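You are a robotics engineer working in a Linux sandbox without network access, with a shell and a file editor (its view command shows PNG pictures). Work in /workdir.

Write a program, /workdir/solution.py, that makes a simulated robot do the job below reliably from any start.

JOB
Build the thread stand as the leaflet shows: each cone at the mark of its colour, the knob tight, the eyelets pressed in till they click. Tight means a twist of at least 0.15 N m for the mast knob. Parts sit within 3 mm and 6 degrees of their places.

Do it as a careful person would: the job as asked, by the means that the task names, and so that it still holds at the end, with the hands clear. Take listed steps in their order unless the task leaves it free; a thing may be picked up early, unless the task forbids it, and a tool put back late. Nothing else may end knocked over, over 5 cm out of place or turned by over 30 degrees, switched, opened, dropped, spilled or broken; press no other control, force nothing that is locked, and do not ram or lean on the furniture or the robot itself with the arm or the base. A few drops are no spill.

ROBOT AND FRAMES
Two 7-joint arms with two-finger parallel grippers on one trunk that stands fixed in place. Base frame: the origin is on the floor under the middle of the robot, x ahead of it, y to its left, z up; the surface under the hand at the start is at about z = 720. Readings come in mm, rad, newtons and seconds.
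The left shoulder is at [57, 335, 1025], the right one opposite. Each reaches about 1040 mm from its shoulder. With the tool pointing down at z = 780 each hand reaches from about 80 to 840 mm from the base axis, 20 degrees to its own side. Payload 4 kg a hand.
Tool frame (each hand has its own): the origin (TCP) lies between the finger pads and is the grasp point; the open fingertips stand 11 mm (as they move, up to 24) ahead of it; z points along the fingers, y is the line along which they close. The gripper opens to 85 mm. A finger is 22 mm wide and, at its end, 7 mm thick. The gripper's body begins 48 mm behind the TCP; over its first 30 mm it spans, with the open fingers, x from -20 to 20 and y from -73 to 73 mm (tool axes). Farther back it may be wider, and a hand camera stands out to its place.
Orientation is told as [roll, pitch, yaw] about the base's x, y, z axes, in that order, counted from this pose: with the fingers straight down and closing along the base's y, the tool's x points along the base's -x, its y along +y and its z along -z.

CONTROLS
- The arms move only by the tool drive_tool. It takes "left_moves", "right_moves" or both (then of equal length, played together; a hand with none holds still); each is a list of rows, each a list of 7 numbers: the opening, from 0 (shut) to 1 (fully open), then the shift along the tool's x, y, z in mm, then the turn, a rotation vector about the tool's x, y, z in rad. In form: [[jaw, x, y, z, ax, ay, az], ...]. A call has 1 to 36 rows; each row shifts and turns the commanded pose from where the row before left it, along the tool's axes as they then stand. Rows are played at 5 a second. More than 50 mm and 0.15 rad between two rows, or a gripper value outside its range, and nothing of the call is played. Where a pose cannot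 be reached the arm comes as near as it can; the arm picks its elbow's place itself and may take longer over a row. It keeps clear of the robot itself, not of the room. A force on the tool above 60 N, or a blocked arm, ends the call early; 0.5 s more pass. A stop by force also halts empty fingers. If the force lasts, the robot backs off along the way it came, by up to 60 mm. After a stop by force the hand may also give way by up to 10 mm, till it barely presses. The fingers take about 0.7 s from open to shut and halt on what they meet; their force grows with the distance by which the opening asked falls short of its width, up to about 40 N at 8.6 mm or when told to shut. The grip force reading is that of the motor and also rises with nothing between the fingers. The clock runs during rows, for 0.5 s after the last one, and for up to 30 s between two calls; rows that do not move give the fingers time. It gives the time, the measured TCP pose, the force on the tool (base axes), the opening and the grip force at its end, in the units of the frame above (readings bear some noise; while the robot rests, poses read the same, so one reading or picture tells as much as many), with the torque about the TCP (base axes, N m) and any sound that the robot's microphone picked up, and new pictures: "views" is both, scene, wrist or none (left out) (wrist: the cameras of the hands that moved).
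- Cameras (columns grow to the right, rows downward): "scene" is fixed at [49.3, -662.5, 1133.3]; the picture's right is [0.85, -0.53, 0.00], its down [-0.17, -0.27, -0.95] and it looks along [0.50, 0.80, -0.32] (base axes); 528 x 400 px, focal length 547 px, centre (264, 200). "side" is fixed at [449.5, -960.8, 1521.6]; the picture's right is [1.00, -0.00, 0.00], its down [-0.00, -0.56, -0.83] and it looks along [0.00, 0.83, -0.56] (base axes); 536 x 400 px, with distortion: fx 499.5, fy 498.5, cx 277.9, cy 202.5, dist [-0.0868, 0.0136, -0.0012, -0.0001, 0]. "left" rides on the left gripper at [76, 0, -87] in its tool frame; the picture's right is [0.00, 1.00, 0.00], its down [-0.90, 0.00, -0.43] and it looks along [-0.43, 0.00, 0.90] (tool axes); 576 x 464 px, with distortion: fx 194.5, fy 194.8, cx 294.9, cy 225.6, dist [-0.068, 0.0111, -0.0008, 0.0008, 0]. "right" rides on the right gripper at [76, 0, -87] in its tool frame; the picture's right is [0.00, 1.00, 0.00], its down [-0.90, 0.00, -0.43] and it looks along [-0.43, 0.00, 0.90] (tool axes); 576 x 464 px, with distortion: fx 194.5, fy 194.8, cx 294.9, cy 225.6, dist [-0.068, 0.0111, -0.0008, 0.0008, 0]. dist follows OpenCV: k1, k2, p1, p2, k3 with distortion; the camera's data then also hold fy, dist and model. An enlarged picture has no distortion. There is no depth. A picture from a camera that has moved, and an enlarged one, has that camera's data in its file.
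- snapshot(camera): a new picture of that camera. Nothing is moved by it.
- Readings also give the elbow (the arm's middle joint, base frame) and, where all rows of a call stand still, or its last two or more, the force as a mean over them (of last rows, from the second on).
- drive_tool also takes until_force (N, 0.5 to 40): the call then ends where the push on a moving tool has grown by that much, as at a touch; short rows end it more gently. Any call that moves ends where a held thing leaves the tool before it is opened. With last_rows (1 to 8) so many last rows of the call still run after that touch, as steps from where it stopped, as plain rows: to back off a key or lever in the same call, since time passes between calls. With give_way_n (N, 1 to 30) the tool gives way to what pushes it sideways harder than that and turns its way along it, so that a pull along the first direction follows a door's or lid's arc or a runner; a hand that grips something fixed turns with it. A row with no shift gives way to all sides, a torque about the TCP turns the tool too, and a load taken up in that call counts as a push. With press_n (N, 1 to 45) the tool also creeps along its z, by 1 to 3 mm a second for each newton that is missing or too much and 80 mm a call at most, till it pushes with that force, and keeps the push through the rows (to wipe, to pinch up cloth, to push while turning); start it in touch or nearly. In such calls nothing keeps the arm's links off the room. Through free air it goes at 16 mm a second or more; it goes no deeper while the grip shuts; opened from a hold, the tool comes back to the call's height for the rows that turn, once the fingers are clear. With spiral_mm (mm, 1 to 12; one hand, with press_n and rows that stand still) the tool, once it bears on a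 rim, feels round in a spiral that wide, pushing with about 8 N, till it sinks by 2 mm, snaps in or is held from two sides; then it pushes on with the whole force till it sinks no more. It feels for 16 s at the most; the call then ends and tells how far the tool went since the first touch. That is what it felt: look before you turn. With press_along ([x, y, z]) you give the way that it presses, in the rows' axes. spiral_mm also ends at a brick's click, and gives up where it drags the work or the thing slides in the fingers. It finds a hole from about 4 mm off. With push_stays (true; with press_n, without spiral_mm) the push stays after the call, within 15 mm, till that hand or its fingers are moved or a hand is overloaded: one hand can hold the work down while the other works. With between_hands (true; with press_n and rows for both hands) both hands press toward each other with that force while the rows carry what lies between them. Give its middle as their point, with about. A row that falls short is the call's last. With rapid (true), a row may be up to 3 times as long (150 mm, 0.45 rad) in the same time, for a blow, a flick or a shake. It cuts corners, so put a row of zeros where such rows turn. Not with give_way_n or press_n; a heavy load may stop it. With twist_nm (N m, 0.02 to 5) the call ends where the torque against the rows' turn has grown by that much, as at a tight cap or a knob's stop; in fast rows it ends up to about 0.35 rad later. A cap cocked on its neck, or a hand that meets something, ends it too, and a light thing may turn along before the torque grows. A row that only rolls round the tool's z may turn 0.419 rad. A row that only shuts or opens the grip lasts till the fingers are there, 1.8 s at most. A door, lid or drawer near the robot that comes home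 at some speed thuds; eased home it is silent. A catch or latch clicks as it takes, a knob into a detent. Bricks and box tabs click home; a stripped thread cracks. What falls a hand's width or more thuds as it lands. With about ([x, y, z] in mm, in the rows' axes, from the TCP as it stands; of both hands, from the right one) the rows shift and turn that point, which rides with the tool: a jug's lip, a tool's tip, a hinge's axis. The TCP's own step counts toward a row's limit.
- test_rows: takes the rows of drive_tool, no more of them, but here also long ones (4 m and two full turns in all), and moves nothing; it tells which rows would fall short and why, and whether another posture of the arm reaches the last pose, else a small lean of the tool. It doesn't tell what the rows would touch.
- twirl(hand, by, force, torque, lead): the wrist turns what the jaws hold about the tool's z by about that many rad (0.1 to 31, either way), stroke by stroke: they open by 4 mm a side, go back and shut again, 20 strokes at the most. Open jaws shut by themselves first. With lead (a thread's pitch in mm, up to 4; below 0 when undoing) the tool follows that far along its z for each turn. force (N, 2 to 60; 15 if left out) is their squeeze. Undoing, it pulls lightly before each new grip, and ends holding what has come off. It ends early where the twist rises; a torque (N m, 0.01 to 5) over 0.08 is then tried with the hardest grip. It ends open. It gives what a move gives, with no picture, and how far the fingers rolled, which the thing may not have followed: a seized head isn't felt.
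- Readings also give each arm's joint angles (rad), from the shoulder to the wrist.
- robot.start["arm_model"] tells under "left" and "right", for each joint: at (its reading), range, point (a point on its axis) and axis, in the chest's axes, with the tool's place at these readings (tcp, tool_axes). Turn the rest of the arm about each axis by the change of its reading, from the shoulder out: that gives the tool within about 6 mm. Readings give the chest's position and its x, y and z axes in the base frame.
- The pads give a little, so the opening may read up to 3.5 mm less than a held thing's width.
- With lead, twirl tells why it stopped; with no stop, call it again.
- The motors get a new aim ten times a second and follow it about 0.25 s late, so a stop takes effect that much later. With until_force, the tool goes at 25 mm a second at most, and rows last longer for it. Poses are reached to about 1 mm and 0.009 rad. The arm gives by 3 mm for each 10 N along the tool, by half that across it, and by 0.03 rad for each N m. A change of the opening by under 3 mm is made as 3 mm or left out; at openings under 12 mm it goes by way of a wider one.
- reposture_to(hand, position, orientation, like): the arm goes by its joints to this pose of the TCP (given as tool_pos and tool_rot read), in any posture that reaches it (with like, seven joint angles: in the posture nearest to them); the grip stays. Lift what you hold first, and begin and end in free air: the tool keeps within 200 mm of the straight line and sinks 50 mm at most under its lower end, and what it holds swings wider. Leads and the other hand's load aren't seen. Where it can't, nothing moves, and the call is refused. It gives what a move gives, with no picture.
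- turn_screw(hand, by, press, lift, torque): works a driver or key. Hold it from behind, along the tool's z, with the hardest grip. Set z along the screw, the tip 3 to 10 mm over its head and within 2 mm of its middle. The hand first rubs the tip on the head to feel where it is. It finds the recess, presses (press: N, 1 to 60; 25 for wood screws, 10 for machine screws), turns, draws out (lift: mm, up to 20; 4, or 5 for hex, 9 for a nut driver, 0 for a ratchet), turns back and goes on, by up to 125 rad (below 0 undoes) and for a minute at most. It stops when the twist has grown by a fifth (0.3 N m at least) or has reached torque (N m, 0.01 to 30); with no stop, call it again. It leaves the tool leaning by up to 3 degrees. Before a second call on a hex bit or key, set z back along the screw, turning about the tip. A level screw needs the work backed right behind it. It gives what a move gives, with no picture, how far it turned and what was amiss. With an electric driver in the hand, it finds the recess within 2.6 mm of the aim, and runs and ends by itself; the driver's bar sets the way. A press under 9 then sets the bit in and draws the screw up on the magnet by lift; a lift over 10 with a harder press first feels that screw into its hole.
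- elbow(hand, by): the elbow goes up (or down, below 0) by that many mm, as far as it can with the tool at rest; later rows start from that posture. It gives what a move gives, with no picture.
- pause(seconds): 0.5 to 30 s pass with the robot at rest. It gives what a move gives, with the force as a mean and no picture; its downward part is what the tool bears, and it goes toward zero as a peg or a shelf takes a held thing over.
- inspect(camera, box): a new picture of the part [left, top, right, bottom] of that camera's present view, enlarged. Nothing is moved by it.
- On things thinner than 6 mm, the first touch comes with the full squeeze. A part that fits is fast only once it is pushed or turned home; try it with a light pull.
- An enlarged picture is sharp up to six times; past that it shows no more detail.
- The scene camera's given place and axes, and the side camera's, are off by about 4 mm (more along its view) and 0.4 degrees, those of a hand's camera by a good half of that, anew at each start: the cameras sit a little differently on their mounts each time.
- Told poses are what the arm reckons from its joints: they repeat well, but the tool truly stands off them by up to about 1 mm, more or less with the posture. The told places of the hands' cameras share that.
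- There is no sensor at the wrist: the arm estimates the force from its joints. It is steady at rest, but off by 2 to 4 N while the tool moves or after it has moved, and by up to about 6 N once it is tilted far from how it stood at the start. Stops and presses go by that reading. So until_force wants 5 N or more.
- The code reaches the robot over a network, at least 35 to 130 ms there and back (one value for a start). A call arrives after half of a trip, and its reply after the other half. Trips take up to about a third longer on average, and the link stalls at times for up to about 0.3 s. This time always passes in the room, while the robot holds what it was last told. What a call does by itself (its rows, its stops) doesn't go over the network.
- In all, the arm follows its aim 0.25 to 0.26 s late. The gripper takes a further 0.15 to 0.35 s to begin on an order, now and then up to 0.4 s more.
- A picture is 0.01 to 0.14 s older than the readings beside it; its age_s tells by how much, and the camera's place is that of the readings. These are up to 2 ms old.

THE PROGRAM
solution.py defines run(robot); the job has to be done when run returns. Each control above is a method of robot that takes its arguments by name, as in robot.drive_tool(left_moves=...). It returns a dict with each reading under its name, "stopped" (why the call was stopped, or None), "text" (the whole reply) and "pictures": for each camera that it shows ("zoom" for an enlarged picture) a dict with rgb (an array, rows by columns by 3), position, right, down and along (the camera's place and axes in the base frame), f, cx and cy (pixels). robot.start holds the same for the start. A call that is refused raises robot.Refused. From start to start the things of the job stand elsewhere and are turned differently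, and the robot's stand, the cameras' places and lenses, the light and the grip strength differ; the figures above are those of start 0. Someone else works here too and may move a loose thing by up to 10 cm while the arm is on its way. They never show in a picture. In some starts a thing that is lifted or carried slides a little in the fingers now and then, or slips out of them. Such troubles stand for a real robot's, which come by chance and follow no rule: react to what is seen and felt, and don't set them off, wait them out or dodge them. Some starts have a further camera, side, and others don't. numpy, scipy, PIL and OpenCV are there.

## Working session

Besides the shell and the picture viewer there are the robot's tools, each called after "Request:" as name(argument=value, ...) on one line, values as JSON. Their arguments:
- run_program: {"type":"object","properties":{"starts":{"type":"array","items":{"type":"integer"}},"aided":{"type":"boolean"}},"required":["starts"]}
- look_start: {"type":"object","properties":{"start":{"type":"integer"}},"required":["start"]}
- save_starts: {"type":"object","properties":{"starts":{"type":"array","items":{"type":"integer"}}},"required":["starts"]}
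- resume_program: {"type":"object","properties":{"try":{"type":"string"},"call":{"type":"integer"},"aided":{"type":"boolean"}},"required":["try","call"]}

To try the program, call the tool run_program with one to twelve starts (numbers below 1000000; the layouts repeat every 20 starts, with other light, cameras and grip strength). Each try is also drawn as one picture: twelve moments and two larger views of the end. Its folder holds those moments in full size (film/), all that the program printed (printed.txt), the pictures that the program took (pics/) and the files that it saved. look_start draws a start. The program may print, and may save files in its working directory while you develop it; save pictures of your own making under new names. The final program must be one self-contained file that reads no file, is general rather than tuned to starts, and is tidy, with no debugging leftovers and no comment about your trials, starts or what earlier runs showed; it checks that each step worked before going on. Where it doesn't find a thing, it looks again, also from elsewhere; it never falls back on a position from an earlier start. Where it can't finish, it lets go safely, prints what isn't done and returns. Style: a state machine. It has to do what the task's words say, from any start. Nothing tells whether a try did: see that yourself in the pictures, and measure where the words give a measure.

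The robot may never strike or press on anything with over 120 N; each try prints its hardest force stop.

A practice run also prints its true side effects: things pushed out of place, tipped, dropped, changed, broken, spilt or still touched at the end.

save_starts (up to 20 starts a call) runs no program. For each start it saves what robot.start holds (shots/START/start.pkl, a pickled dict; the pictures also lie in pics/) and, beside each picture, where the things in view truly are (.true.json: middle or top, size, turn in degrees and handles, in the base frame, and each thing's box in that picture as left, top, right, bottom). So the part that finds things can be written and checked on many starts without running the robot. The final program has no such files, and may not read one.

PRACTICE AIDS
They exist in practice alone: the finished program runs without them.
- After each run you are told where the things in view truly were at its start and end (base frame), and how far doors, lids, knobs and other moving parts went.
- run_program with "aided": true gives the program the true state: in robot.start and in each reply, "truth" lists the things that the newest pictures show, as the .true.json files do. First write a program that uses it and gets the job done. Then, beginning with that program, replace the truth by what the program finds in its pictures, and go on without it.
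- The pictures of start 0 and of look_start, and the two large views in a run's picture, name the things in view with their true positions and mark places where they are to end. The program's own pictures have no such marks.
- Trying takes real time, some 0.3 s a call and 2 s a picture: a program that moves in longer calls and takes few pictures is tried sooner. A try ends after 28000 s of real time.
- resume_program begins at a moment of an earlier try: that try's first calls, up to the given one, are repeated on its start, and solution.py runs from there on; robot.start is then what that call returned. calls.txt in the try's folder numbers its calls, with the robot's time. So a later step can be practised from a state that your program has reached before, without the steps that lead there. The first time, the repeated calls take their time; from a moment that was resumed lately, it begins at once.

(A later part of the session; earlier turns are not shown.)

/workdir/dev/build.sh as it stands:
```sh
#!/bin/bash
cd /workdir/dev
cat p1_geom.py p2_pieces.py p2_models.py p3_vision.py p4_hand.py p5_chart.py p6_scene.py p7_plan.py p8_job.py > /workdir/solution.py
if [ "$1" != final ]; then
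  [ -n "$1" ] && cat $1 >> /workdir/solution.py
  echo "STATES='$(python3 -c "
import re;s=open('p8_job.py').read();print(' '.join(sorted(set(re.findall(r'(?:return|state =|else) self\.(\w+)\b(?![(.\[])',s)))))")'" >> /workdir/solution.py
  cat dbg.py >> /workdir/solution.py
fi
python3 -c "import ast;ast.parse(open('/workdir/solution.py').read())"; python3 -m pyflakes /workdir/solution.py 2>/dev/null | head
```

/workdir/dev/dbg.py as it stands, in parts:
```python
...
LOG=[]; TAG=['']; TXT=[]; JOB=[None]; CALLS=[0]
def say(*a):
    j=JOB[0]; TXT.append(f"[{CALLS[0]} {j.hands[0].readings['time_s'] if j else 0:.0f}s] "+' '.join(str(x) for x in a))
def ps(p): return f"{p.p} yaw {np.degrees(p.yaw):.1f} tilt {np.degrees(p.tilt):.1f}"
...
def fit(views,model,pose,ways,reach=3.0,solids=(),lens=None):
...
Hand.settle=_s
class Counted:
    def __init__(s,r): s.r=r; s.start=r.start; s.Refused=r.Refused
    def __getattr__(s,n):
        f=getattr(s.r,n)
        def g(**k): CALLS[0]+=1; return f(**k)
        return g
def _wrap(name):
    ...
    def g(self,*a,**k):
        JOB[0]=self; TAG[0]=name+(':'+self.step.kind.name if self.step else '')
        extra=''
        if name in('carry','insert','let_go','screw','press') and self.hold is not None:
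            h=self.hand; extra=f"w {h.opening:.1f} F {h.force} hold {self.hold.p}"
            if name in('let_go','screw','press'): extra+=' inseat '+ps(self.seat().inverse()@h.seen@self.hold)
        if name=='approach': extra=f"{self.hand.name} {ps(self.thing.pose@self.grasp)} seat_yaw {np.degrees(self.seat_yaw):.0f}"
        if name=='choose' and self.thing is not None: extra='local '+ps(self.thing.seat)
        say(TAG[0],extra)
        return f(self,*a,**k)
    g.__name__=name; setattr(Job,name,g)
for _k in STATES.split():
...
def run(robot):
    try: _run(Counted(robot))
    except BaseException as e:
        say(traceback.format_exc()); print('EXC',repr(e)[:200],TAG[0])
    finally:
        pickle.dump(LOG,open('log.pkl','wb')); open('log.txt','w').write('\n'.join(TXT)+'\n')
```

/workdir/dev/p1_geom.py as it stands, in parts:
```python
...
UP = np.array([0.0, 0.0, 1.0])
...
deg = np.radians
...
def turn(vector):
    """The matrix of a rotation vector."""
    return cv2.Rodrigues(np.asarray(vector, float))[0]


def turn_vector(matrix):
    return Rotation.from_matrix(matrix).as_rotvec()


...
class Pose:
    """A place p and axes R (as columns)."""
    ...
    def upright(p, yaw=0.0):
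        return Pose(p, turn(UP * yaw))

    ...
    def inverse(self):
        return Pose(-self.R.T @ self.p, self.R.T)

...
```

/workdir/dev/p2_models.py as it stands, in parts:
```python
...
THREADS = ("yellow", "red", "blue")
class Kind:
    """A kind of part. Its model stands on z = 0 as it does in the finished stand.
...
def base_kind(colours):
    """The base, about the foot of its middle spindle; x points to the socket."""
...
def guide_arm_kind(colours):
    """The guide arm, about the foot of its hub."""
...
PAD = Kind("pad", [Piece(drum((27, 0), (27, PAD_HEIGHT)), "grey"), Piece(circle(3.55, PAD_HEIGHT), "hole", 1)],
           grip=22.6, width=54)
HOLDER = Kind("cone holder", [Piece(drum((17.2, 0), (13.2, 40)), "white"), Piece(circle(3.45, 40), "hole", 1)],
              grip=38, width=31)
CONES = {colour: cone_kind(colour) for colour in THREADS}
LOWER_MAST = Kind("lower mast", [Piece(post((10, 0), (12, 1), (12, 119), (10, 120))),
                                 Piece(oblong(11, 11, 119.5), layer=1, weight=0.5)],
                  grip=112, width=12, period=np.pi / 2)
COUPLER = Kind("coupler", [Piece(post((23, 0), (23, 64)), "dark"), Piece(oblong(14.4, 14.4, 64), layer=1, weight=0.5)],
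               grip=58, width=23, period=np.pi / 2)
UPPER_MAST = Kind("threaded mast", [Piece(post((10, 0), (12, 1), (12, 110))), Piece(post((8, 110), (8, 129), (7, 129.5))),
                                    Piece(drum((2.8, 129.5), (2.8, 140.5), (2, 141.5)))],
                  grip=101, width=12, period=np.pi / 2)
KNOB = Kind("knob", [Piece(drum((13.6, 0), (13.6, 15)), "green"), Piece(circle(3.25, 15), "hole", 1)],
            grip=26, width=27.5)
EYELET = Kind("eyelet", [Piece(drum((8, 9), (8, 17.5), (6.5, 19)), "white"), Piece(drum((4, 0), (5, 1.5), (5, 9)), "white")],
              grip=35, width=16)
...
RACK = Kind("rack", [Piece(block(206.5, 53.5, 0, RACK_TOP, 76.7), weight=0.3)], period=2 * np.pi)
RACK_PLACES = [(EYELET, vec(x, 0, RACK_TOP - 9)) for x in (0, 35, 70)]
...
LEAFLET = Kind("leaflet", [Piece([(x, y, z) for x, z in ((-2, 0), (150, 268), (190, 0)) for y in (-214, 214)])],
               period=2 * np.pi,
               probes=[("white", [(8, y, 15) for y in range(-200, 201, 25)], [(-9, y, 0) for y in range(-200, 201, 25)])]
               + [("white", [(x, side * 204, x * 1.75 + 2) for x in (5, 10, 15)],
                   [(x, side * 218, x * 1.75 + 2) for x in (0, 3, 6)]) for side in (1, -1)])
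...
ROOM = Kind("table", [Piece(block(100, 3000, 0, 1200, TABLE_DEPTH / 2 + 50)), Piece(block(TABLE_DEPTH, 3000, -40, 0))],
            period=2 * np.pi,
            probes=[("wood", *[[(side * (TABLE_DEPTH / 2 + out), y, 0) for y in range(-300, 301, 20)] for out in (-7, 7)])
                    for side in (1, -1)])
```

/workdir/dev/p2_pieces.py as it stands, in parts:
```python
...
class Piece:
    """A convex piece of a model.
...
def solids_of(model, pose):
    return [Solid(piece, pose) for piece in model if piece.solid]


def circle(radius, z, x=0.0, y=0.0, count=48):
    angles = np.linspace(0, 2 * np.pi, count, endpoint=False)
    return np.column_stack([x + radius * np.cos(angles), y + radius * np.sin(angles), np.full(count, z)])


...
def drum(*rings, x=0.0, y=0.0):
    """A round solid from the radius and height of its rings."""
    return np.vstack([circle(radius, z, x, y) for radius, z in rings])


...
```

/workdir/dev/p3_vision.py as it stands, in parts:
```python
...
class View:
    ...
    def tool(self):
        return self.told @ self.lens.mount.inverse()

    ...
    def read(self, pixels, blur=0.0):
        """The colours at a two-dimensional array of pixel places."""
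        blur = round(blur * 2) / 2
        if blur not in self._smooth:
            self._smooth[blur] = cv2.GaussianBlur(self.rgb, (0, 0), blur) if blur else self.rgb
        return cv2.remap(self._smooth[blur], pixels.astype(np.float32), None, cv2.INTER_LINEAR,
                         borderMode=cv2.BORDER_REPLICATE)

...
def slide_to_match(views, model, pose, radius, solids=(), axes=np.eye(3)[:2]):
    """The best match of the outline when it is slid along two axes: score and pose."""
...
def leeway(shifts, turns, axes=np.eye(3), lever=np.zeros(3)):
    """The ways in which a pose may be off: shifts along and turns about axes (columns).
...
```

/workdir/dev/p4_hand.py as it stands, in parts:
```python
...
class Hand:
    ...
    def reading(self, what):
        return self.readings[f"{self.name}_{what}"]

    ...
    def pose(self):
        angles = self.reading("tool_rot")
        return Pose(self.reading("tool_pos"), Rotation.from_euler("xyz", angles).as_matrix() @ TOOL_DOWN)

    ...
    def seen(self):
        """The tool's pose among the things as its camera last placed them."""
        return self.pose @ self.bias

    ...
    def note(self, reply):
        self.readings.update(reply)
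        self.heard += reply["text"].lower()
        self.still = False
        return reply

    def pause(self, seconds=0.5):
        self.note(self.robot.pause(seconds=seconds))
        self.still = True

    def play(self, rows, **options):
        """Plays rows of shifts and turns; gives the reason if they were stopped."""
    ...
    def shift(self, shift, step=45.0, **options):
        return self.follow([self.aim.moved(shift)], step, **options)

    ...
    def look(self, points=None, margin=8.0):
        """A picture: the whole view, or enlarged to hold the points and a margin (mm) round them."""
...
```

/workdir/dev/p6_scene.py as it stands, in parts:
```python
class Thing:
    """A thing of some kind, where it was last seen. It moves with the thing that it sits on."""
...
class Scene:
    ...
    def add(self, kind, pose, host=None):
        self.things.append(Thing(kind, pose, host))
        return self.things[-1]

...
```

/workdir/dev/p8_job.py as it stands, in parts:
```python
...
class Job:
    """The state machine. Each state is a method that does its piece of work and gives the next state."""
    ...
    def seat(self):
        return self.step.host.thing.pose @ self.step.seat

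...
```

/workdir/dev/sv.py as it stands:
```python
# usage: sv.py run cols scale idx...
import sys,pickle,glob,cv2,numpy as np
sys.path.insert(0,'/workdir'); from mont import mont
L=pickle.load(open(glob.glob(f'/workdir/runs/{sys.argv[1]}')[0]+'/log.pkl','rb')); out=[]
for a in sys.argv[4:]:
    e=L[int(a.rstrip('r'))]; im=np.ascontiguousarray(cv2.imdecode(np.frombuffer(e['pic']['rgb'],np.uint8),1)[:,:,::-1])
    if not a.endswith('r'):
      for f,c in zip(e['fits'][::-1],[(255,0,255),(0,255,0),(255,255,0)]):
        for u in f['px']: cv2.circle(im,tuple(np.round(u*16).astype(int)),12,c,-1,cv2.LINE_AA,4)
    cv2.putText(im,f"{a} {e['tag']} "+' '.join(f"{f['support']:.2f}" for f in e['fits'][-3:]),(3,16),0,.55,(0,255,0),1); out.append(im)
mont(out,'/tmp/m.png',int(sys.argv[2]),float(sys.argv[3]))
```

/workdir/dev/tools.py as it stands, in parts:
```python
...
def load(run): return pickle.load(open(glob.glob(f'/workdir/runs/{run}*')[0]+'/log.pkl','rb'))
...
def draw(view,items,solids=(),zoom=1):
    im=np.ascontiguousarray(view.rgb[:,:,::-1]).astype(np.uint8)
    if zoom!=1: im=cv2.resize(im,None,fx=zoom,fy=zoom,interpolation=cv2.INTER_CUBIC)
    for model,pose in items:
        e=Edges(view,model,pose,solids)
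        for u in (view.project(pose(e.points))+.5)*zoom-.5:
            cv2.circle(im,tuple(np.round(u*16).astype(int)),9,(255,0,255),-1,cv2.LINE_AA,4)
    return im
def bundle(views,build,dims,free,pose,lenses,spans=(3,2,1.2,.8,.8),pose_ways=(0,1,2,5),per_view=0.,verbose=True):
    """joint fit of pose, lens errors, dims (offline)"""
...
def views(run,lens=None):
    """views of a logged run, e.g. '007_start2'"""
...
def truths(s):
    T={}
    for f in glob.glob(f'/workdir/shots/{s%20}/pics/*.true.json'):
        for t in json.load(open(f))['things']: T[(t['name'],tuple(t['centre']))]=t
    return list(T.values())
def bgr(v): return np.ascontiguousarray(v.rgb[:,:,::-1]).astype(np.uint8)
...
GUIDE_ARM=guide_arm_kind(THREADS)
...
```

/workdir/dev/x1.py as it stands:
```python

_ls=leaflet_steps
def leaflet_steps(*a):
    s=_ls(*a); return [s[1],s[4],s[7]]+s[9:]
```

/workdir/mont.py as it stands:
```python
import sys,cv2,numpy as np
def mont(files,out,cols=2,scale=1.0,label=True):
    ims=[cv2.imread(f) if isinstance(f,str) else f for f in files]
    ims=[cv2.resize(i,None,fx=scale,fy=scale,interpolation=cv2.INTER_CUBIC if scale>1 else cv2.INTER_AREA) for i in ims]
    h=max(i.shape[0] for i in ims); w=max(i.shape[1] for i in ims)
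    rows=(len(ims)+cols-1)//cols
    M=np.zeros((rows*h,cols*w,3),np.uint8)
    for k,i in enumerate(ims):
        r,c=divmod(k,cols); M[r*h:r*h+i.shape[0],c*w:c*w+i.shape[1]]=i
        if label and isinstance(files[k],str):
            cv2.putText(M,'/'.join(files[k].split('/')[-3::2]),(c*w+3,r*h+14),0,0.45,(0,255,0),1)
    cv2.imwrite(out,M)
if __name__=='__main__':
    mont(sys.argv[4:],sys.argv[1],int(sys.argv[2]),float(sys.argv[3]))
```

```bash
cd /workdir; cat runs/011_start2/log.txt | cut -c1-200; echo; tail -22 runs/011_start0/log.txt | cut -c1-200
```

```text
[2 0s] wake 
[6 26s] find_base 
[9 30s]   fit v[0] sup 0.89 n 83 moved [1.16 0.53 0.  ] [0.  0.  1.5]
[9 30s] survey 
[30 60s]   fit v[4, 5, 6, 7] sup 0.91 n 933 moved [-0.73  1.59  0.  ] [0.  0.  0.1]
[52 93s]   fit v[11, 12, 13, 14] sup 0.89 n 897 moved [ 0.12 -0.48  0.  ] [ 0.  0. -0.]
[52 93s] choose 
[52 93s] approach:pad left [335.54 177.3  742.6 ] yaw 45.0 tilt 0.0 seat_yaw -15
[57 114s]   fit v[15] sup 0.99 n 177 moved [ 0.42 -0.54  0.  ] [0. 0. 0.]
[57 114s] grip:pad 
[65 122s]   settle 3 [ 0.4 -0.2  0.4]3
[68 127s] carry:pad w 50.8 F [ 0.3  1.1 -0.4] hold [-0.26 -0.41 22.72]
[69 131s] line_up:pad 
[71 132s]   fit v[16] sup 0.82 n 157 moved [0.37 0.66 0.03] [-1.8  3.  -0.1]
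[72 132s]   fit v[17] sup 0.93 n 195 moved [0.08 0.38 0.  ] [ 0.  0. -0.]
[74 135s]   settle 1 [-0.5 -0.2 -0.3]3
[75 135s]   fit v[18] sup 0.82 n 159 moved [-0.02  0.    0.05] [-0.  0. -0.]
[76 135s]   fit v[19] sup 0.94 n 214 moved [ 0.1  -0.02  0.  ] [ 0.  0. -0.]
[76 135s] insert:pad w 50.8 F [-0.3  2.4 -0.7] hold [-0.91 -0.02 22.64]
[82 141s]   settle 2 [-0.3 -0.4 -0.2]3
[84 148s] let_go:pad w 50.8 F [2.5 2.2 4.3] hold [-0.91 -0.02 22.64] inseat [0.28 0.03 1.2 ] yaw -15.0 tilt 0.1
[88 153s]   fit v[20] sup 0.91 n 151 moved [-0.76 -0.34 -0.8 ] [ 0.2 -0.2 -0.2]
[88 153s] choose:pad local [-0.49 -0.29 14.41] yaw -15.2 tilt 0.3
[88 153s] approach:cone holder right [ 273.9  -157.23  758.  ] yaw -15.0 tilt 0.0 seat_yaw 0
[93 167s]   fit v[21] sup 1.00 n 177 moved [ 0.36 -0.63  0.  ] [0. 0. 0.]
[97 171s]   settle 2 [ 0.   0.2 -0.4]1
[97 171s] grip:cone holder 
[103 178s]   settle 2 [-0.2  0.  -0.2]1
[106 182s] carry:cone holder w 30.8 F [ 2.1  2.  -1.1] hold [ 0.03  0.03 38.15]
[107 185s] line_up:cone holder 
[109 186s]   fit v[22] sup 0.98 n 149 moved [-0.19 -0.05  0.67] [ 0.1  0.1 -0. ]
[110 186s]   fit v[23] sup 0.88 n 230 moved [-0.31 -0.42  0.  ] [0.  0.  0.1]
[112 188s]   settle 1 [-0.1  0.2 -0.5]2
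[112 188s] insert:cone holder w 30.8 F [2.4 0.8 2.4] hold [ 0.21 -0.07 37.48]
[116 193s]   settle 1 [-0.   0.1 -0.8]2
[118 200s] let_go:cone holder w 30.8 F [-0.2 -0.5  7.5] hold [ 0.21 -0.07 37.48] inseat [ 0.08 -0.19  1.  ] yaw -0.3 tilt 0.1
[122 204s]   fit v[24] sup 0.94 n 143 moved [ 0.18 -0.15  0.09] [-0.1 -0.1  0.1]
[122 204s] choose:cone holder local [ 0.25 -0.35 23.69] yaw -0.2 tilt 0.2
[122 204s] approach:red cone left [530.55 176.63 795.  ] yaw 60.0 tilt 0.0 seat_yaw -60
[127 216s]   fit v[25] sup 0.81 n 317 moved [ 0.42 -0.44  0.  ] [0. 0. 0.]
[131 219s]   settle 2 [ 0.7 -0.2  0.2]3
[131 219s] grip:red cone 
[137 228s]   settle 2 [ 0.6 -0.   0.5]3
[140 232s] carry:red cone w 44.0 F [ 0.8  1.3 -1.4] hold [-0.16 -0.1  74.6 ]
[141 235s] line_up:red cone 
[143 236s]   fit v[26] sup 0.52 n 181 moved [0.72 0.09 0.49] [ 0.  -0.6 -0. ]
[144 236s]   fit v[27] sup 0.96 n 209 moved [-0.01  0.48  0.  ] [ 0.  0. -0.]
[148 240s]   settle 2 [0.7 0.3 0.3]5
[148 240s] insert:red cone w 44.0 F [-0.3  0.9 -0.3] hold [-0.88 -0.03 74.11]
[156 248s]   settle 3 [ 0.2 -0.4  0.4]5
[157 248s]   STOP stopped in row 27 (left hand): the force on the tool changed by as much as was asked; the  F [-0.7, 1.4, 2.9] at [483.6, -74.1, 817.7]
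[158 255s] let_go:red cone w 44.0 F [-0.7  1.2  2.5] hold [-0.88 -0.03 74.11] inseat [-0.75  0.41  0.99] yaw -60.0 tilt 0.1
[162 259s]   fit v[28] sup 0.90 n 324 moved [0.11 0.09 0.  ] [ 0.  -0.3  0.4]
[162 259s] choose:red cone local [-0.64  0.49 23.59] yaw -59.6 tilt 0.3
[162 259s] approach:lower mast right [ 501.94 -301.1   839.  ] yaw 166.5 tilt 0.0 seat_yaw -180
[167 272s]   fit v[29] sup 0.80 n 187 moved [ 0.83 -0.    0.  ] [0. 0. 0.]
[171 276s]   settle 2 [-0.8  0.2  1.1]6
[171 276s] grip:lower mast 
[175 281s]   settle 1 [-0.3  0.1 -0.4]5
[178 285s] carry:lower mast w 12.0 F [ 1.2  2.2 -1.2] hold [ -0.66   0.21 112.35]
[179 292s] line_up:lower mast 
[181 293s]   fit v[30] sup 0.86 n 121 moved [ 0.43 -0.15  0.38] [-0.1 -0.1 -0. ]
[182 293s]   fit v[31] sup 0.88 n 231 moved [ 0.11 -0.41  0.  ] [0. 0. 0.]
[186 297s]   settle 2 [ 0.7 -0.3 -0.4]7
[186 297s] insert:lower mast w 12.0 F [ 1.   0.1 -1.5] hold [ -1.09   0.05 111.98]
[200 311s]   settle 6 [0.  0.1 0.5]7
[201 311s]   STOP stopped in row 21 (right hand): the force on the tool changed by as much as was asked; the F [1.1, 2.4, 1.6] at [536.6, -73.3, 846.1]
[202 316s] let_go:lower mast w 12.0 F [1.4 2.4 1.3] hold [ -1.09   0.05 111.98] inseat [-0.15  0.49  0.12] yaw 179.9 tilt 0.3
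[206 320s]   fit v[32] sup 0.75 n 179 moved [ 0.1  -0.18  0.85] [-0.3 -0.  -0. ]
[206 320s] choose:lower mast local [53.94  0.31 14.98] yaw 179.9 tilt 0.2
[206 320s] approach:coupler right [ 371.52 -212.93  778.  ] yaw -117.6 tilt 0.0 seat_yaw -270
[210 327s]   fit v[33] sup 0.86 n 239 moved [-0.86 -0.63  0.  ] [0.  0.  2.2]
[214 331s]   settle 2 [-0.4 -0.3 -0.1]5
[214 331s] grip:coupler 
[226 344s]   settle 5 [ 0.2  0.5 -0.6]5
[229 348s] carry:coupler w 22.8 F [0.1 1.7 1.3] hold [ 0.64 -0.01 58.61]
[230 351s] line_up:coupler 
[232 352s]   fit v[34] sup 0.79 n 211 moved [ 0.01  0.14 -0.21] [ 0.  -0.2  0. ]
[233 352s]   fit v[35] sup 0.84 n 113 moved [ 0.02 -0.09  0.01] [-0.1  0.8  0.2]
[235 354s]   settle 1 [-0.3 -0.1  0.7]6
[235 354s] insert:coupler w 22.8 F [0.4 1.9 1.6] hold [ 0.66 -0.15 58.82]
[241 361s]   settle 2 [-0.1  0.4  0.1]7
[242 361s]   STOP stopped in row 18 (right hand): the force on the tool changed by as much as was asked; the F [1.0, 1.4, 1.9] at [538.9, -72.5, 882.6]
[243 366s] let_go:coupler w 22.8 F [1.  1.4 1.7] hold [ 0.66 -0.15 58.82] inseat [-0.05 -0.53 -0.98] yaw 90.0 tilt 0.3
[247 370s]   fit v[36] sup 0.85 n 238 moved [-0.76 -0.68 -0.08] [ 0.3 -0.4  0.3]
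[247 370s] choose:coupler local [ 0.73  0.13 88.93] yaw 90.3 tilt 0.6
[247 370s] approach:threaded mast right [ 546.67 -311.84  828.  ] yaw -103.5 tilt 0.0 seat_yaw -270
[251 376s]   fit v[37] sup 0.99 n 147 moved [ 0.41 -0.03  0.  ] [0.  0.  0.2]
[255 380s]   settle 2 [-0.3  0.1  0.1]5
[255 380s] grip:threaded mast 
[261 389s]   settle 2 [-0.1 -0.5  0.7]4
[264 393s] carry:threaded mast w 12.0 F [0.6 1.  1. ] hold [ -0.88   0.01 100.33]
[265 396s] line_up:threaded mast 
[267 397s]   fit v[38] sup 0.93 n 94 moved [-0.08  0.23 -0.04] [ 0.2  0.1 -0. ]
[268 397s]   fit v[39] sup 0.94 n 159 moved [-0.37 -0.13 -0.06] [ 0.7  0.1 -0. ]
[268 397s] insert:threaded mast w 12.0 F [1.9 1.2 0. ] hold [ -0.65  -0.06 100.36]
[274 403s]   settle 2 [-0.2  0.   0.3]6
[275 403s]   STOP stopped in row 17 (right hand): the force on the tool changed by as much as was asked; the F [0.2, 2.8, 1.7] at [538.0, -74.1, 958.4]
[276 408s] let_go:threaded mast w 12.0 F [0.2 2.7 1.7] hold [ -0.65  -0.06 100.36] inseat [0.06 0.2  0.14] yaw 90.3 tilt 0.1
[280 413s]   fit v[40] sup 0.99 n 143 moved [-0.55  0.76 -0.15] [-0.6 -0.1 -0.2]
[280 413s] choose:threaded mast local [-0.72 -0.33 33.99] yaw 90.2 tilt 0.4
[280 413s] approach:guide arm left [389.1  -83.44 746.  ] yaw -0.7 tilt 0.0 seat_yaw 0
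[285 424s]   fit v[41] sup 0.81 n 368 moved [ 0.12 -0.01  0.  ] [ 0.  0. -0.]
[289 428s]   settle 2 [0.2 0.2 0.1]9
[289 428s] grip:guide arm 
[295 434s]   settle 2 [ 0.2  0.3 -0.3]9
[298 438s] carry:guide arm w 23.9 F [0.6 1.3 0.3] hold [-0.24  0.01 25.07]
[299 442s] line_up:guide arm 
[301 443s]   fit v[42] sup 0.73 n 340 moved [-0.36 -0.05 -0.05] [ 0.2 -0.1 -0.1]
[302 443s]   fit v[43] sup 0.00 n 0 moved [0. 0. 0.] [0. 0. 0.]
[306 447s]   settle 2 [ 0.6  0.1 -0.1]8
[306 447s] insert:guide arm w 23.9 F [ 0.6 -0.3 -0.1] hold [ 0.12 -0.03 25.11]
[312 452s]   settle 2 [ 0.3  0.2 -0.1]7
[313 452s]   STOP stopped in row 17 (left hand): the force on the tool changed by as much as was asked; the  F [1.6, 1.2, 1.9] at [537.4, -72.9, 993.2]
[314 457s] let_go:guide arm w 23.9 F [1.7 1.1 1.7] hold [ 0.12 -0.03 25.11] inseat [-0.42 -0.24  0.32] yaw -0.4 tilt 0.2
[318 461s]   fit v[44] sup 0.23 n 363 moved [ 0.96  0.2  -0.71] [ 0.1 -0.1 -0.2]
[318 461s] choose:guide arm local [  0.55  -0.08 109.61] yaw -0.6 tilt 0.3
[318 461s] approach:knob right [ 580.14 -401.15  746.  ] yaw 60.0 tilt 0.0 seat_yaw 30
[324 477s]   fit v[45] sup 0.71 n 175 moved [0.18 0.21 0.  ] [0. 0. 0.]
[328 480s]   settle 2 [0.3 0.  0.8]10
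[328 480s] grip:knob 
[336 489s]   settle 3 [-0.3  0.2  0.3]10
[339 493s] carry:knob w 26.7 F [ 1.3  0.6 -0.2] hold [-0.07  0.18 25.74]
[340 497s] line_up:knob 
[342 498s]   fit v[46] sup 0.81 n 134 moved [ 0.15  3.68 -3.05] [ 4.  -0.1 -0. ]
[343 498s]   fit v[47] sup 0.30 n 226 moved [ 2.05  0.25 -0.09] [-0.1  0.3  0.1]
[345 500s]   settle 1 [-0.4 -0.1  1.6]6
[346 500s]   fit v[48] sup 0.84 n 137 moved [-0.06  0.92 -0.94] [ 0.9 -0.  -0. ]
[347 500s]   fit v[49] sup 0.33 n 210 moved [-0.02 -0.03 -0.13] [ 0.1 -0.3 -0.1]
[351 504s]   settle 2 [-0.2 -0.2  0.3]9
[352 504s]   fit v[50] sup 0.79 n 136 moved [ 0.03  0.19 -0.3 ] [ 0.1 -0.1 -0. ]
[353 504s]   fit v[51] sup 0.36 n 212 moved [-0.99 -0.19 -0.05] [ 0.  -0.5  0.1]
[355 506s]   settle 1 [0.  0.1 1.8]3
[355 506s] insert:knob w 26.7 F [-0.2  0.4  2.9] hold [-4.91 -0.08 29.97]
[363 514s]   settle 3 [-0.   0.3 -0.1]3
[363 514s] screw:knob w 26.7 F [-0.3  1.1  1.4] hold [-4.91 -0.08 29.97] inseat [ 0.02 -0.3  14.6 ] yaw 29.5 tilt 0.2

[198 284s]   settle 1 [-0.2  0.1 -0.1]6
[201 288s] carry:lower mast w 12.0 F [-0.2 -0.2 -2.2] hold [ -0.01   0.69 112.13]
[202 288s]   STOP stopped in row 8 (right hand): the held thing left the tool; the commanded pose is now the F [-0.8, 0.5, -1.2] at [522.8, 65.7, 955.8]
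[202 288s]   HEARD heard: thud
[202 290s] Traceback (most recent call last):
  File "solution.py", line 1308, in run
    try: _run(Counted(robot))
         ~~~~^^^^^^^^^^^^^^^^
  File "solution.py", line 1239, in run
    Job(robot).run()
    ~~~~~~~~~~~~~~^^
  File "solution.py", line 997, in run
    state = state()
  File "solution.py", line 1302, in g
    return f(self,*a,**k)
  File "solution.py", line 1152, in carry
    self.travel(self.hand, part @ self.hold.inverse())
    ~~~~~~~~~~~^^^^^^^^^^^^^^^^^^^^^^^^^^^^^^^^^^^^^^^
  File "solution.py", line 1235, in travel
    raise GiveUp(stopped)
<run_path>.GiveUp: stopped in row 8 (right hand): the held thing left the tool; the commanded pose is now the measured one
```

View /workdir/runs/011_start2/film.png

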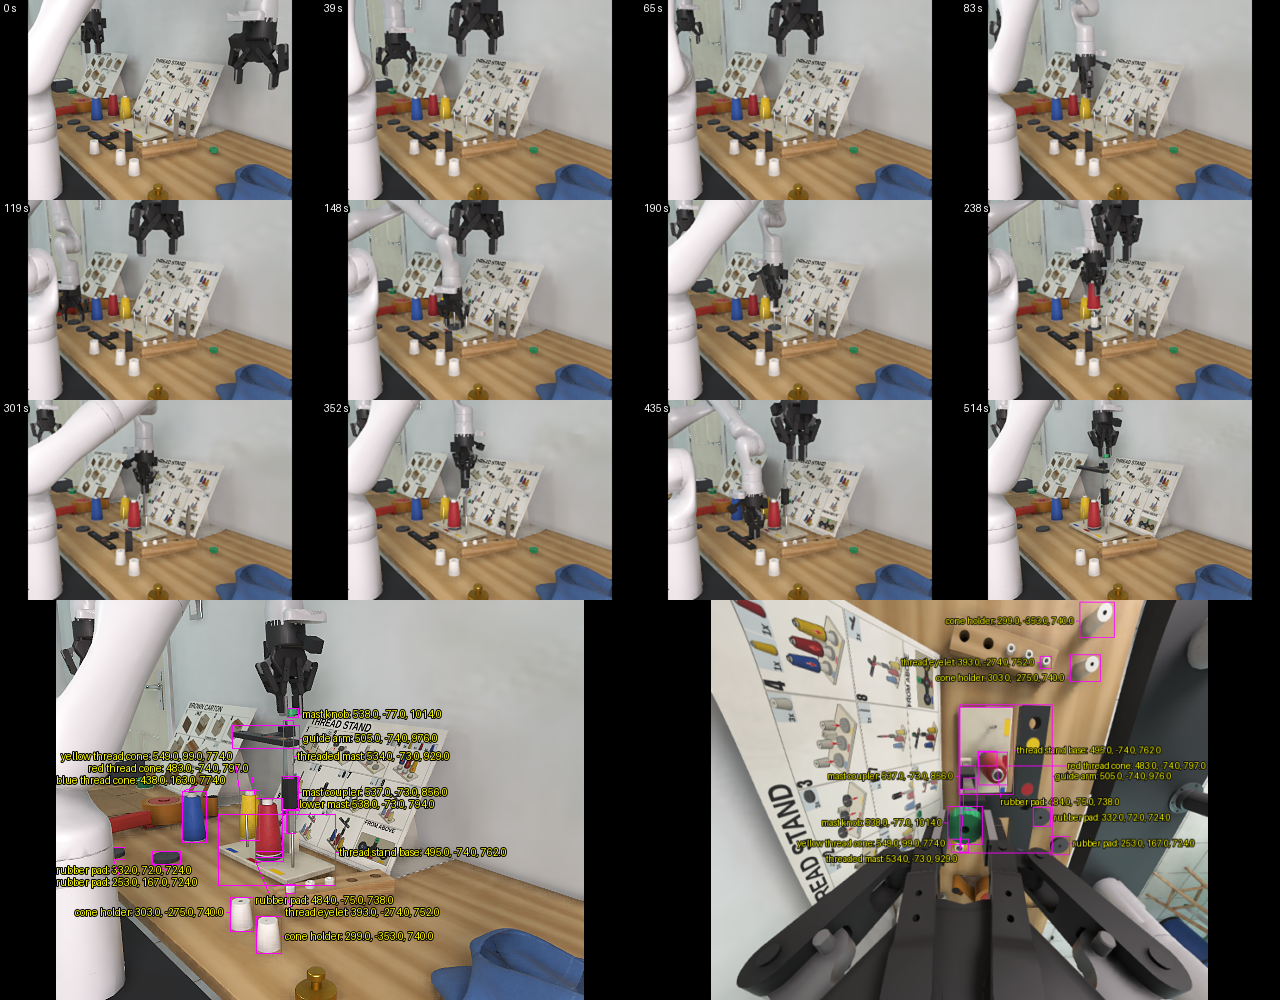

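```bash
cd /workdir/dev; python3 sv.py 011_start2 3 0.75 42 44 45 46 47 51; cp /tmp/m.png /tmp/m1.png; sed -n '/approach:lower mast/,/STOP/p' ../runs/011_start0/log.txt | cut -c1-200; ls ../runs/011_start0/film; python3 - <<'E'
import cv2
im=cv2.imread('/workdir/runs/011_start0/film.png'); cv2.imwrite('/tmp/m2.png',im[600:])
E
```

```text
[185 264s] approach:lower mast right [476.75 -90.04 839.  ] yaw -4.1 tilt 0.0 seat_yaw 0
[190 275s]   fit v[35] sup 0.79 n 189 moved [-0.35  0.44  0.  ] [0.  0.  0.8]
[194 279s]   settle 2 [-0.5 -0.9 -0.4]6
[194 279s] grip:lower mast 
[198 284s]   settle 1 [-0.2  0.1 -0.1]6
[201 288s] carry:lower mast w 12.0 F [-0.2 -0.2 -2.2] hold [ -0.01   0.69 112.13]
[202 288s]   STOP stopped in row 8 (right hand): the held thing left the tool; the commanded pose is now the F [-0.8, 0.5, -1.2] at [522.8, 65.7, 955.8]
00_0s.png
01_22s.png
02_43s.png
03_65s.png
04_92s.png
05_112s.png
06_133s.png
07_158s.png
08_186s.png
09_219s.png
10_259s.png
11_290s.png
```

View /tmp/m1.png

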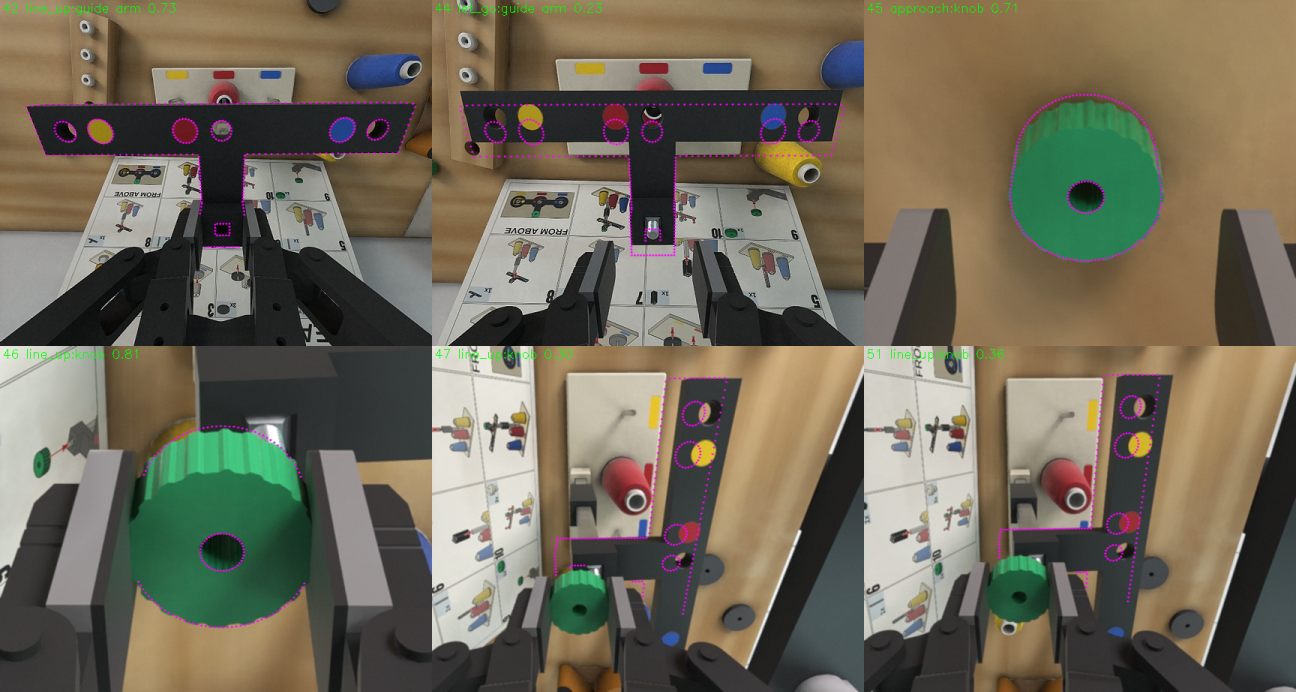

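View /tmp/m2.png

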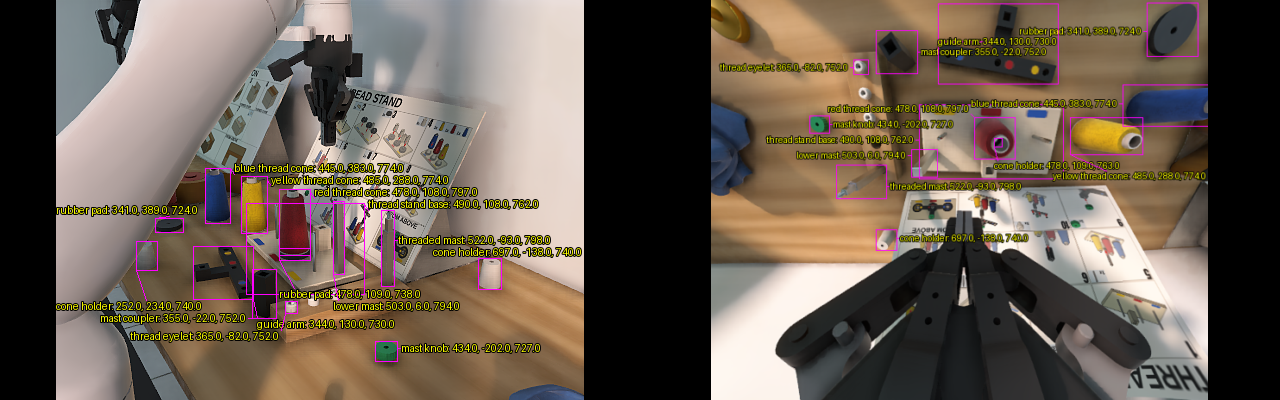

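```bash
cd /workdir/dev; tail -3 ../runs/011_start2/calls.txt | cut -c1-300; sed -n '316,320p' ../runs/011_start2/calls.txt | cut -c1-200; cat > c8.py <<'E'
exec(open('tools.py').read())
V=views('011_start2')
for t in truths(2):
    if 'knob' in t['name'] or 'eyelet' in t['name'] or 'arm' in t['name']: print({k:v for k,v in t.items() if k!='box'})
v=V[51]; print(v.tool.p, v.tool.inverse()((538,-77,1014)))
def build(d): return [Piece(drum((d['r'],0),(d['r'],d['h'])),'green'),Piece(circle(d['hole'],d['h']),'hole',1)]
P=Pose(*V[45].fits[0]['pose'])
bundle([V[45]],build,dict(r=13.6,h=15,hole=3.25),['r','h','hole'],P,[],pose_ways=(0,1))
for i in (46,48,50):
    hold=Pose((-0.07,0.18,25.74),V[45].tool.R.T@P.R)
    bundle([V[i]],build,dict(r=13.6,h=14,hole=3.25),['r','h','hole'],V[i].tool@hold,[],pose_ways=(0,1)); print((V[i].tool@hold).p)
# arm after release
A=Pose(*V[44].fits[0]['start']); print(A.p)
for vs in ([44],[47],[44,47,49,51]):
    vs=[V[i] for i in vs]
    s,g=slide_to_match(vs,GUIDE_ARM.model,A,14)
    p,s2=fit(vs,GUIDE_ARM.model,g,leeway((3,3,1),(.03,.03,.03)),3.)
    print(s,s2,p.p,np.degrees(turn_vector(p.R)))
E
python3 c8.py
```

```text
361 511.9 s pause
362 512.6 s drive_tool
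363 513.7 s pause
316 459.7 s drive_tool
317 460.8 s pause
318 460.8 s inspect
319 462.1 s drive_tool
320 466.3 s drive_tool
{'name': 'guide arm', 'centre': [362.0, -82.0, 730.0], 'size': [184.0, 78.0, 20.0], 'yaw': -91.0, 'tilt': 0, 'foot_top_z': [720.0, 740.0]}
{'name': 'mast knob', 'centre': [580.0, -400.0, 727.0], 'size': [28.0, 27.0, 15.0], 'yaw': 26.0, 'tilt': 0, 'foot_top_z': [720.0, 735.0]}
{'name': 'thread eyelet', 'centre': [393.0, -274.0, 752.0], 'size': [16.0, 16.0, 19.0], 'yaw': -104.0, 'tilt': 0, 'foot_top_z': [743.0, 762.0]}
[ 541.311  -75.938 1036.851] [-0.873  3.058 22.894]
pose [ 581.325 -399.093  720.   ] -0.0 med px [0.78]
{'r': 14.28, 'h': 11.14, 'hole': 3.35}
pose [ 539.791  -71.651 1005.855] 31.345456998777365 med px [0.82]
{'r': 14.18, 'h': 11.69, 'hole': 3.33}
[ 539.645  -74.487 1005.855]
pose [ 540.738  -74.23  1008.024] 31.324537982307067 med px [0.89]
{'r': 14.17, 'h': 11.71, 'hole': 3.34}
[ 540.63   -76.983 1008.024]
pose [ 541.017  -75.255 1011.194] 31.327883406041913 med px [0.92]
{'r': 14.16, 'h': 11.66, 'hole': 3.33}
[ 540.865  -77.974 1011.194]
[537.661 -73.829 968.174]
0.7566642565190268 0.9093610698365527 [532.325 -73.873 967.683] [ 0.039 -3.297  1.593]
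0.6577650215783464 0.8055805703806206 [532.818 -73.878 968.025] [-0.062 -3.835  1.689]
0.6100157487920106 0.8441810214768496 [532.532 -73.876 968.1  ] [ 0.186 -4.407  1.629]
```

```bash
cd /workdir/dev; cat > c8.py <<'E'
exec(open('tools.py').read())
V=views('011_start2')
def build(d): return [Piece(drum((d['r'],d['z']),(d['r'],14.7)),'green'),Piece(circle(d['hole'],14.7),'hole',1)]
P=Pose(*V[45].fits[0]['pose'])
P,d=bundle([V[45]],build,dict(r=13.6,z=3,hole=3.25),['r','z','hole'],P,[],pose_ways=(0,1))
for i in (46,48,50):
    hold=Pose((-0.07,0.18,25.74),V[45].tool.R.T@P.R)
    q,_=bundle([V[i]],build,d,['hole'],V[i].tool@hold,[],pose_ways=(0,1,2,3,4)); print((V[i].tool.inverse()@q).p,np.degrees(q.tilt))
print(V[45].tool.p, P.p)
mont([draw(V[45],[(build(d),P)]),draw(V[50],[(build(d),q)]),cv2.resize(bgr(V[44])[250:350,230:360],None,fx=4.4,fy=4.4,interpolation=cv2.INTER_CUBIC)],'/tmp/m.png',3,.8)
E
python3 c8.py
```

```text
pose [ 580.294 -400.869  720.   ] -0.0 med px [0.74]
{'r': 13.91, 'z': 3.83, 'hole': 3.26}
pose [ 540.032  -74.144 1005.869] 31.372652511738618 med px [1.08]
{'hole': 3.25}
[-0.405 -0.214 25.725] 0.7294804814087661
pose [ 541.025  -76.735 1008.234] 31.322193648020747 med px [1.04]
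{'hole': 3.25}
[-0.296 -0.217 25.509] 3.8251094596046524
pose [ 541.27   -77.672 1011.262] 31.319891128296014 med px [1.05]
{'hole': 3.25}
[-0.357 -0.23  25.644] 4.975028764012237
[ 579.432 -402.574  779.534] [ 580.294 -400.869  720.   ]
```

View /tmp/m.png

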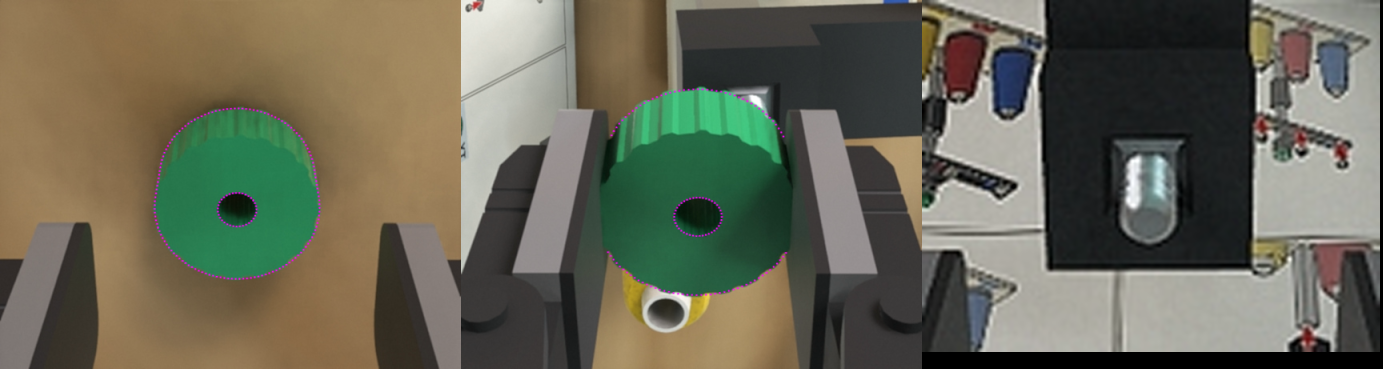

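```bash
cd /workdir/dev; python3 - <<'E'
s=open('p2_models.py').read()
s=s.replace('''KNOB = Kind("knob", [Piece(drum((13.6, 0), (13.6, 15)), "green"), Piece(circle(3.25, 15), "hole", 1)],
            grip=26, width=27.5)''','''KNOB = Kind("knob", [Piece(drum((13.9, 3.8), (13.9, 14.7)), "green"), Piece(circle(3.25, 14.7), "hole", 1),
                     Piece(drum((8, 0), (8, 3.8)), weight=0)], grip=26.5, width=27.5)''')
open('p2_models.py','w').write(s)
s=open('dbg.py').read()
s=s.replace("        say(TAG[0],extra)\n","        say(TAG[0],extra)\n        if name in SAVE_AT: SAVED[CALLS[0]]=dump(self,name)\n")
s=s.replace("class Counted:\n    def __init__(s,r): s.r=r; s.start=r.start; s.Refused=r.Refused","""SAVED={}; SAVE_AT=('choose','search','review','recover')
def kinds_by_name(job):
    K={k.name:k for k in [PAD,HOLDER,*CONES.values(),LOWER_MAST,COUPLER,UPPER_MAST,KNOB,EYELET,RACK,LEAFLET]}
    K['base']=base_kind(job.colours); K['guide arm']=guide_arm_kind(job.colours); return K
def pr(p): return (p.p.tolist(),p.R.tolist())
def dump(job,name):
    sc=job.scene; T=sc.things; ix=lambda t: T.index(t) if t in T else None
    return dict(call=CALLS[0],state=name,colours=job.colours,things=[(t.kind.name,pr(t.seat),ix(t.host)) for t in T],base=ix(sc.base),rack=ix(sc.rack),
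      room=pr(sc.room.pose),steps=[ix(s.thing) for s in job.steps],thing=ix(job.thing),hand=job.hand and job.hand.name,step=job.steps.index(job.step) if job.step else None,
      hands={h.name:dict(mount=pr(h.lens.mount),err=pr(h.lens.error),aim=pr(h.aim),jaw=h.jaw) for h in job.hands},
      start={k:job.robot.start[k] for k in ('arm_model','chest position','chest axes')})
def restore(job,S):
    sc=job.scene; job.colours=S['colours']; K=kinds_by_name(job)
    for n,p,h in S['things']: sc.add(K[n],Pose(*p))
    for t,(n,p,h) in zip(sc.things,S['things']): t.host=None if h is None else sc.things[h]
    sc.base,sc.rack,sc.room=sc.things[S['base']],sc.things[S['rack']],Thing(ROOM,Pose(*S['room']))
    job.steps=leaflet_steps(sc.base,job.colours,K['guide arm'])
    for s,i in zip(job.steps,S['steps']): s.thing=None if i is None else sc.things[i]
    job.thing=None if S['thing'] is None else sc.things[S['thing']]; job.step=None if S['step'] is None else job.steps[S['step']]
    for h in job.hands:
        d=S['hands'][h.name]; h.lens.mount=Pose(*d['mount']); h.lens.error=Pose(*d['err']); h.jaw=d['jaw']
        if d['aim']: h.aim=Pose(*d['aim'])
        if h.name==S['hand']: job.hand=h
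    return getattr(job,globals().get('RESUME_STATE') or S['state'])
RESUME=globals().get('RESUME')
if RESUME: CALLS[0]=RESUME['call']; Job.wake=lambda self: restore(self,RESUME)
class Counted:
    def __init__(s,r): s.r=r; s.start={**(RESUME['start'] if RESUME else {}),**r.start}; s.Refused=r.Refused""")
s=s.replace("pickle.dump(LOG,open('log.pkl','wb'));","pickle.dump(LOG,open('log.pkl','wb')); pickle.dump(SAVED,open('saved.pkl','wb'));")
open('dbg.py','w').write(s)
E
cat > res.py <<'E'
# usage: res.py run call  -> writes r.py
import sys,pickle,glob,numpy as np
S=pickle.load(open(glob.glob(f'/workdir/runs/{sys.argv[1]}')[0]+'/saved.pkl','rb'))
if len(sys.argv)<3: print({k:(v['state'],sum(i is not None for i in v['steps'])) for k,v in S.items()}); sys.exit()
def plain(o):
    if isinstance(o,dict): return {k:plain(v) for k,v in o.items()}
    if isinstance(o,(list,tuple,np.ndarray)): return [plain(v) for v in o]
    return o.item() if isinstance(o,np.generic) else o
open('/workdir/dev/r.py','w').write('\nRESUME='+repr(plain(S[int(sys.argv[2])]))+'\n')
E
sed -i 's|\[ -n "$1" \] && cat $1 >>|[ -n "$1" ] \&\& cat "$@" >>|' build.sh
cat > c9.py <<'E'
exec(open('tools.py').read())
V=views('011_start2'); pr=lambda p:(p.p.tolist(),p.R.tolist())
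B=Pose(*V[31].fits[0]['pose']); F=lambda i:Pose(*V[i].fits[0]['pose'])
T=[('base',B),('pad',F(20)),('cone holder',F(24)),('red cone',F(28)),('lower mast',F(32)),('coupler',F(36)),('threaded mast',F(40)),
 ('guide arm',Pose((532.3,-73.9,967.7),turn(deg([0.04,-3.3,1.6])))),('knob',Pose((580,-401,720))),('leaflet',Pose.upright((605,-74,720),0))]
R=Pose.upright((393,-274.5,720),deg(-13.6)); T.append(('rack',R))
T+=[('eyelet',R@Pose(p)) for k,p in RACK_PLACES[:3]]
T+=[(n,Pose((x,y,720))) for n,x,y in [('cone holder',299,-353),('cone holder',303,-275),('blue cone',438,163),('yellow cone',549,99),('pad',332,72),('pad',253,167)]]
st=pickle.load(open('/workdir/shots/2/start.pkl','rb'))
H={}
for v in V: H[v.hand]=dict(mount=pr(v.lens.mount),err=pr(v.lens.error),aim=None,jaw=37/85 if v.hand=='left' else .3)
S=dict(call=318,state='choose',colours=THREADS,things=[(n,pr(p),None) for n,p in T],base=0,rack=10,room=pr(Pose((505,0,720))),steps=[1,2,3,4,5,6,7,None,None,None,None],thing=None,hand=None,step=None,hands=H,start={k:st[k] for k in ('arm_model','chest position','chest axes')})
pickle.dump({318:S},open('/workdir/runs/011_start2/saved.pkl','wb'))
E
python3 c9.py; python3 res.py 011_start2 318
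cat > x2.py <<'E'

def _sight(self,host):
    hand=self.hand
    view=hand.look(host.pose(host.kind.corners),8)
    part=solids_of(self.thing.kind.model,view.tool@self.hold)
    host.pose,s=fit([view],host.kind.model,host.pose,leeway((2,2,1),(.02,.02,.02)),5.0,part)
    say('host',ps(host.pose),np.degrees(turn_vector(host.pose.R)))
Job.sight=_sight
def _seat(self):
    p=self.step.host.thing.pose@self.step.seat
    if self.step.kind is KNOB:
        y=Pose.upright(p.p,p.yaw); p=y@Pose(R=turn(.65*turn_vector(y.R.T@p.R)))
    return p
Job.seat=_seat
def tell(self,tag,r=None):
    h=self.hand; q=self.seat().inverse()@h.seen@self.hold
    say(tag,ps(q),'F',h.force,'T',np.array(h.reading('ft_torque'))*1000,'w',h.opening,'j7',h.reading('joint angles')[6], (r['text'].split('time_s')[0][:400] if r else ''))
def _screw(self):
    h=self.hand; axis=self.seat().R[:,2]
    h.shift(-axis*10,1.5,until_force=6); h.pause(); tell(self,'touch')
    for k in range(3):
        h.play([np.r_[0,0,0,0,0,.2]]*4,press_n=6,twist_nm=.3); h.pause(); tell(self,'turned')
    h.look(self.seat().p[None],25)
    for k in range(14):
        r=h.note(self.robot.twirl(hand=h.name,by=6.28,force=20,torque=.2,lead=1.5)); h.aim=h.pose; tell(self,'twirl',r)
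        h.jaw=h.opening/85
        v=h.look(self.seat().p[None]+UP*15,25)
        g=v.tool@self.hold
        p,s=fit([v],KNOB.model,g,leeway((.3,.3,3),(.01,.01,0)),3.); say('knob',ps(self.seat().inverse()@p))
        if r['stopped'] or 'twist' in r['text'].split('time_s')[0].lower(): break
    self.held_width=27
    return self.let_go
Job.screw=_screw
def _press(self):
    h=self.hand; axis=self.seat().R[:,2]; tell(self,'in')
    for f in (10,15,20,25,30,36):
        h.heard=''; h.play([np.zeros(6)]*8,press_n=f); h.aim=h.pose; tell(self,f'press {f}')
        if 'click' in h.heard: break
    h.pause(); tell(self,'after')
    return self.let_go
Job.press=_press
E
./build.sh x1.py x2.py r.py
```

```text
(no output)
```

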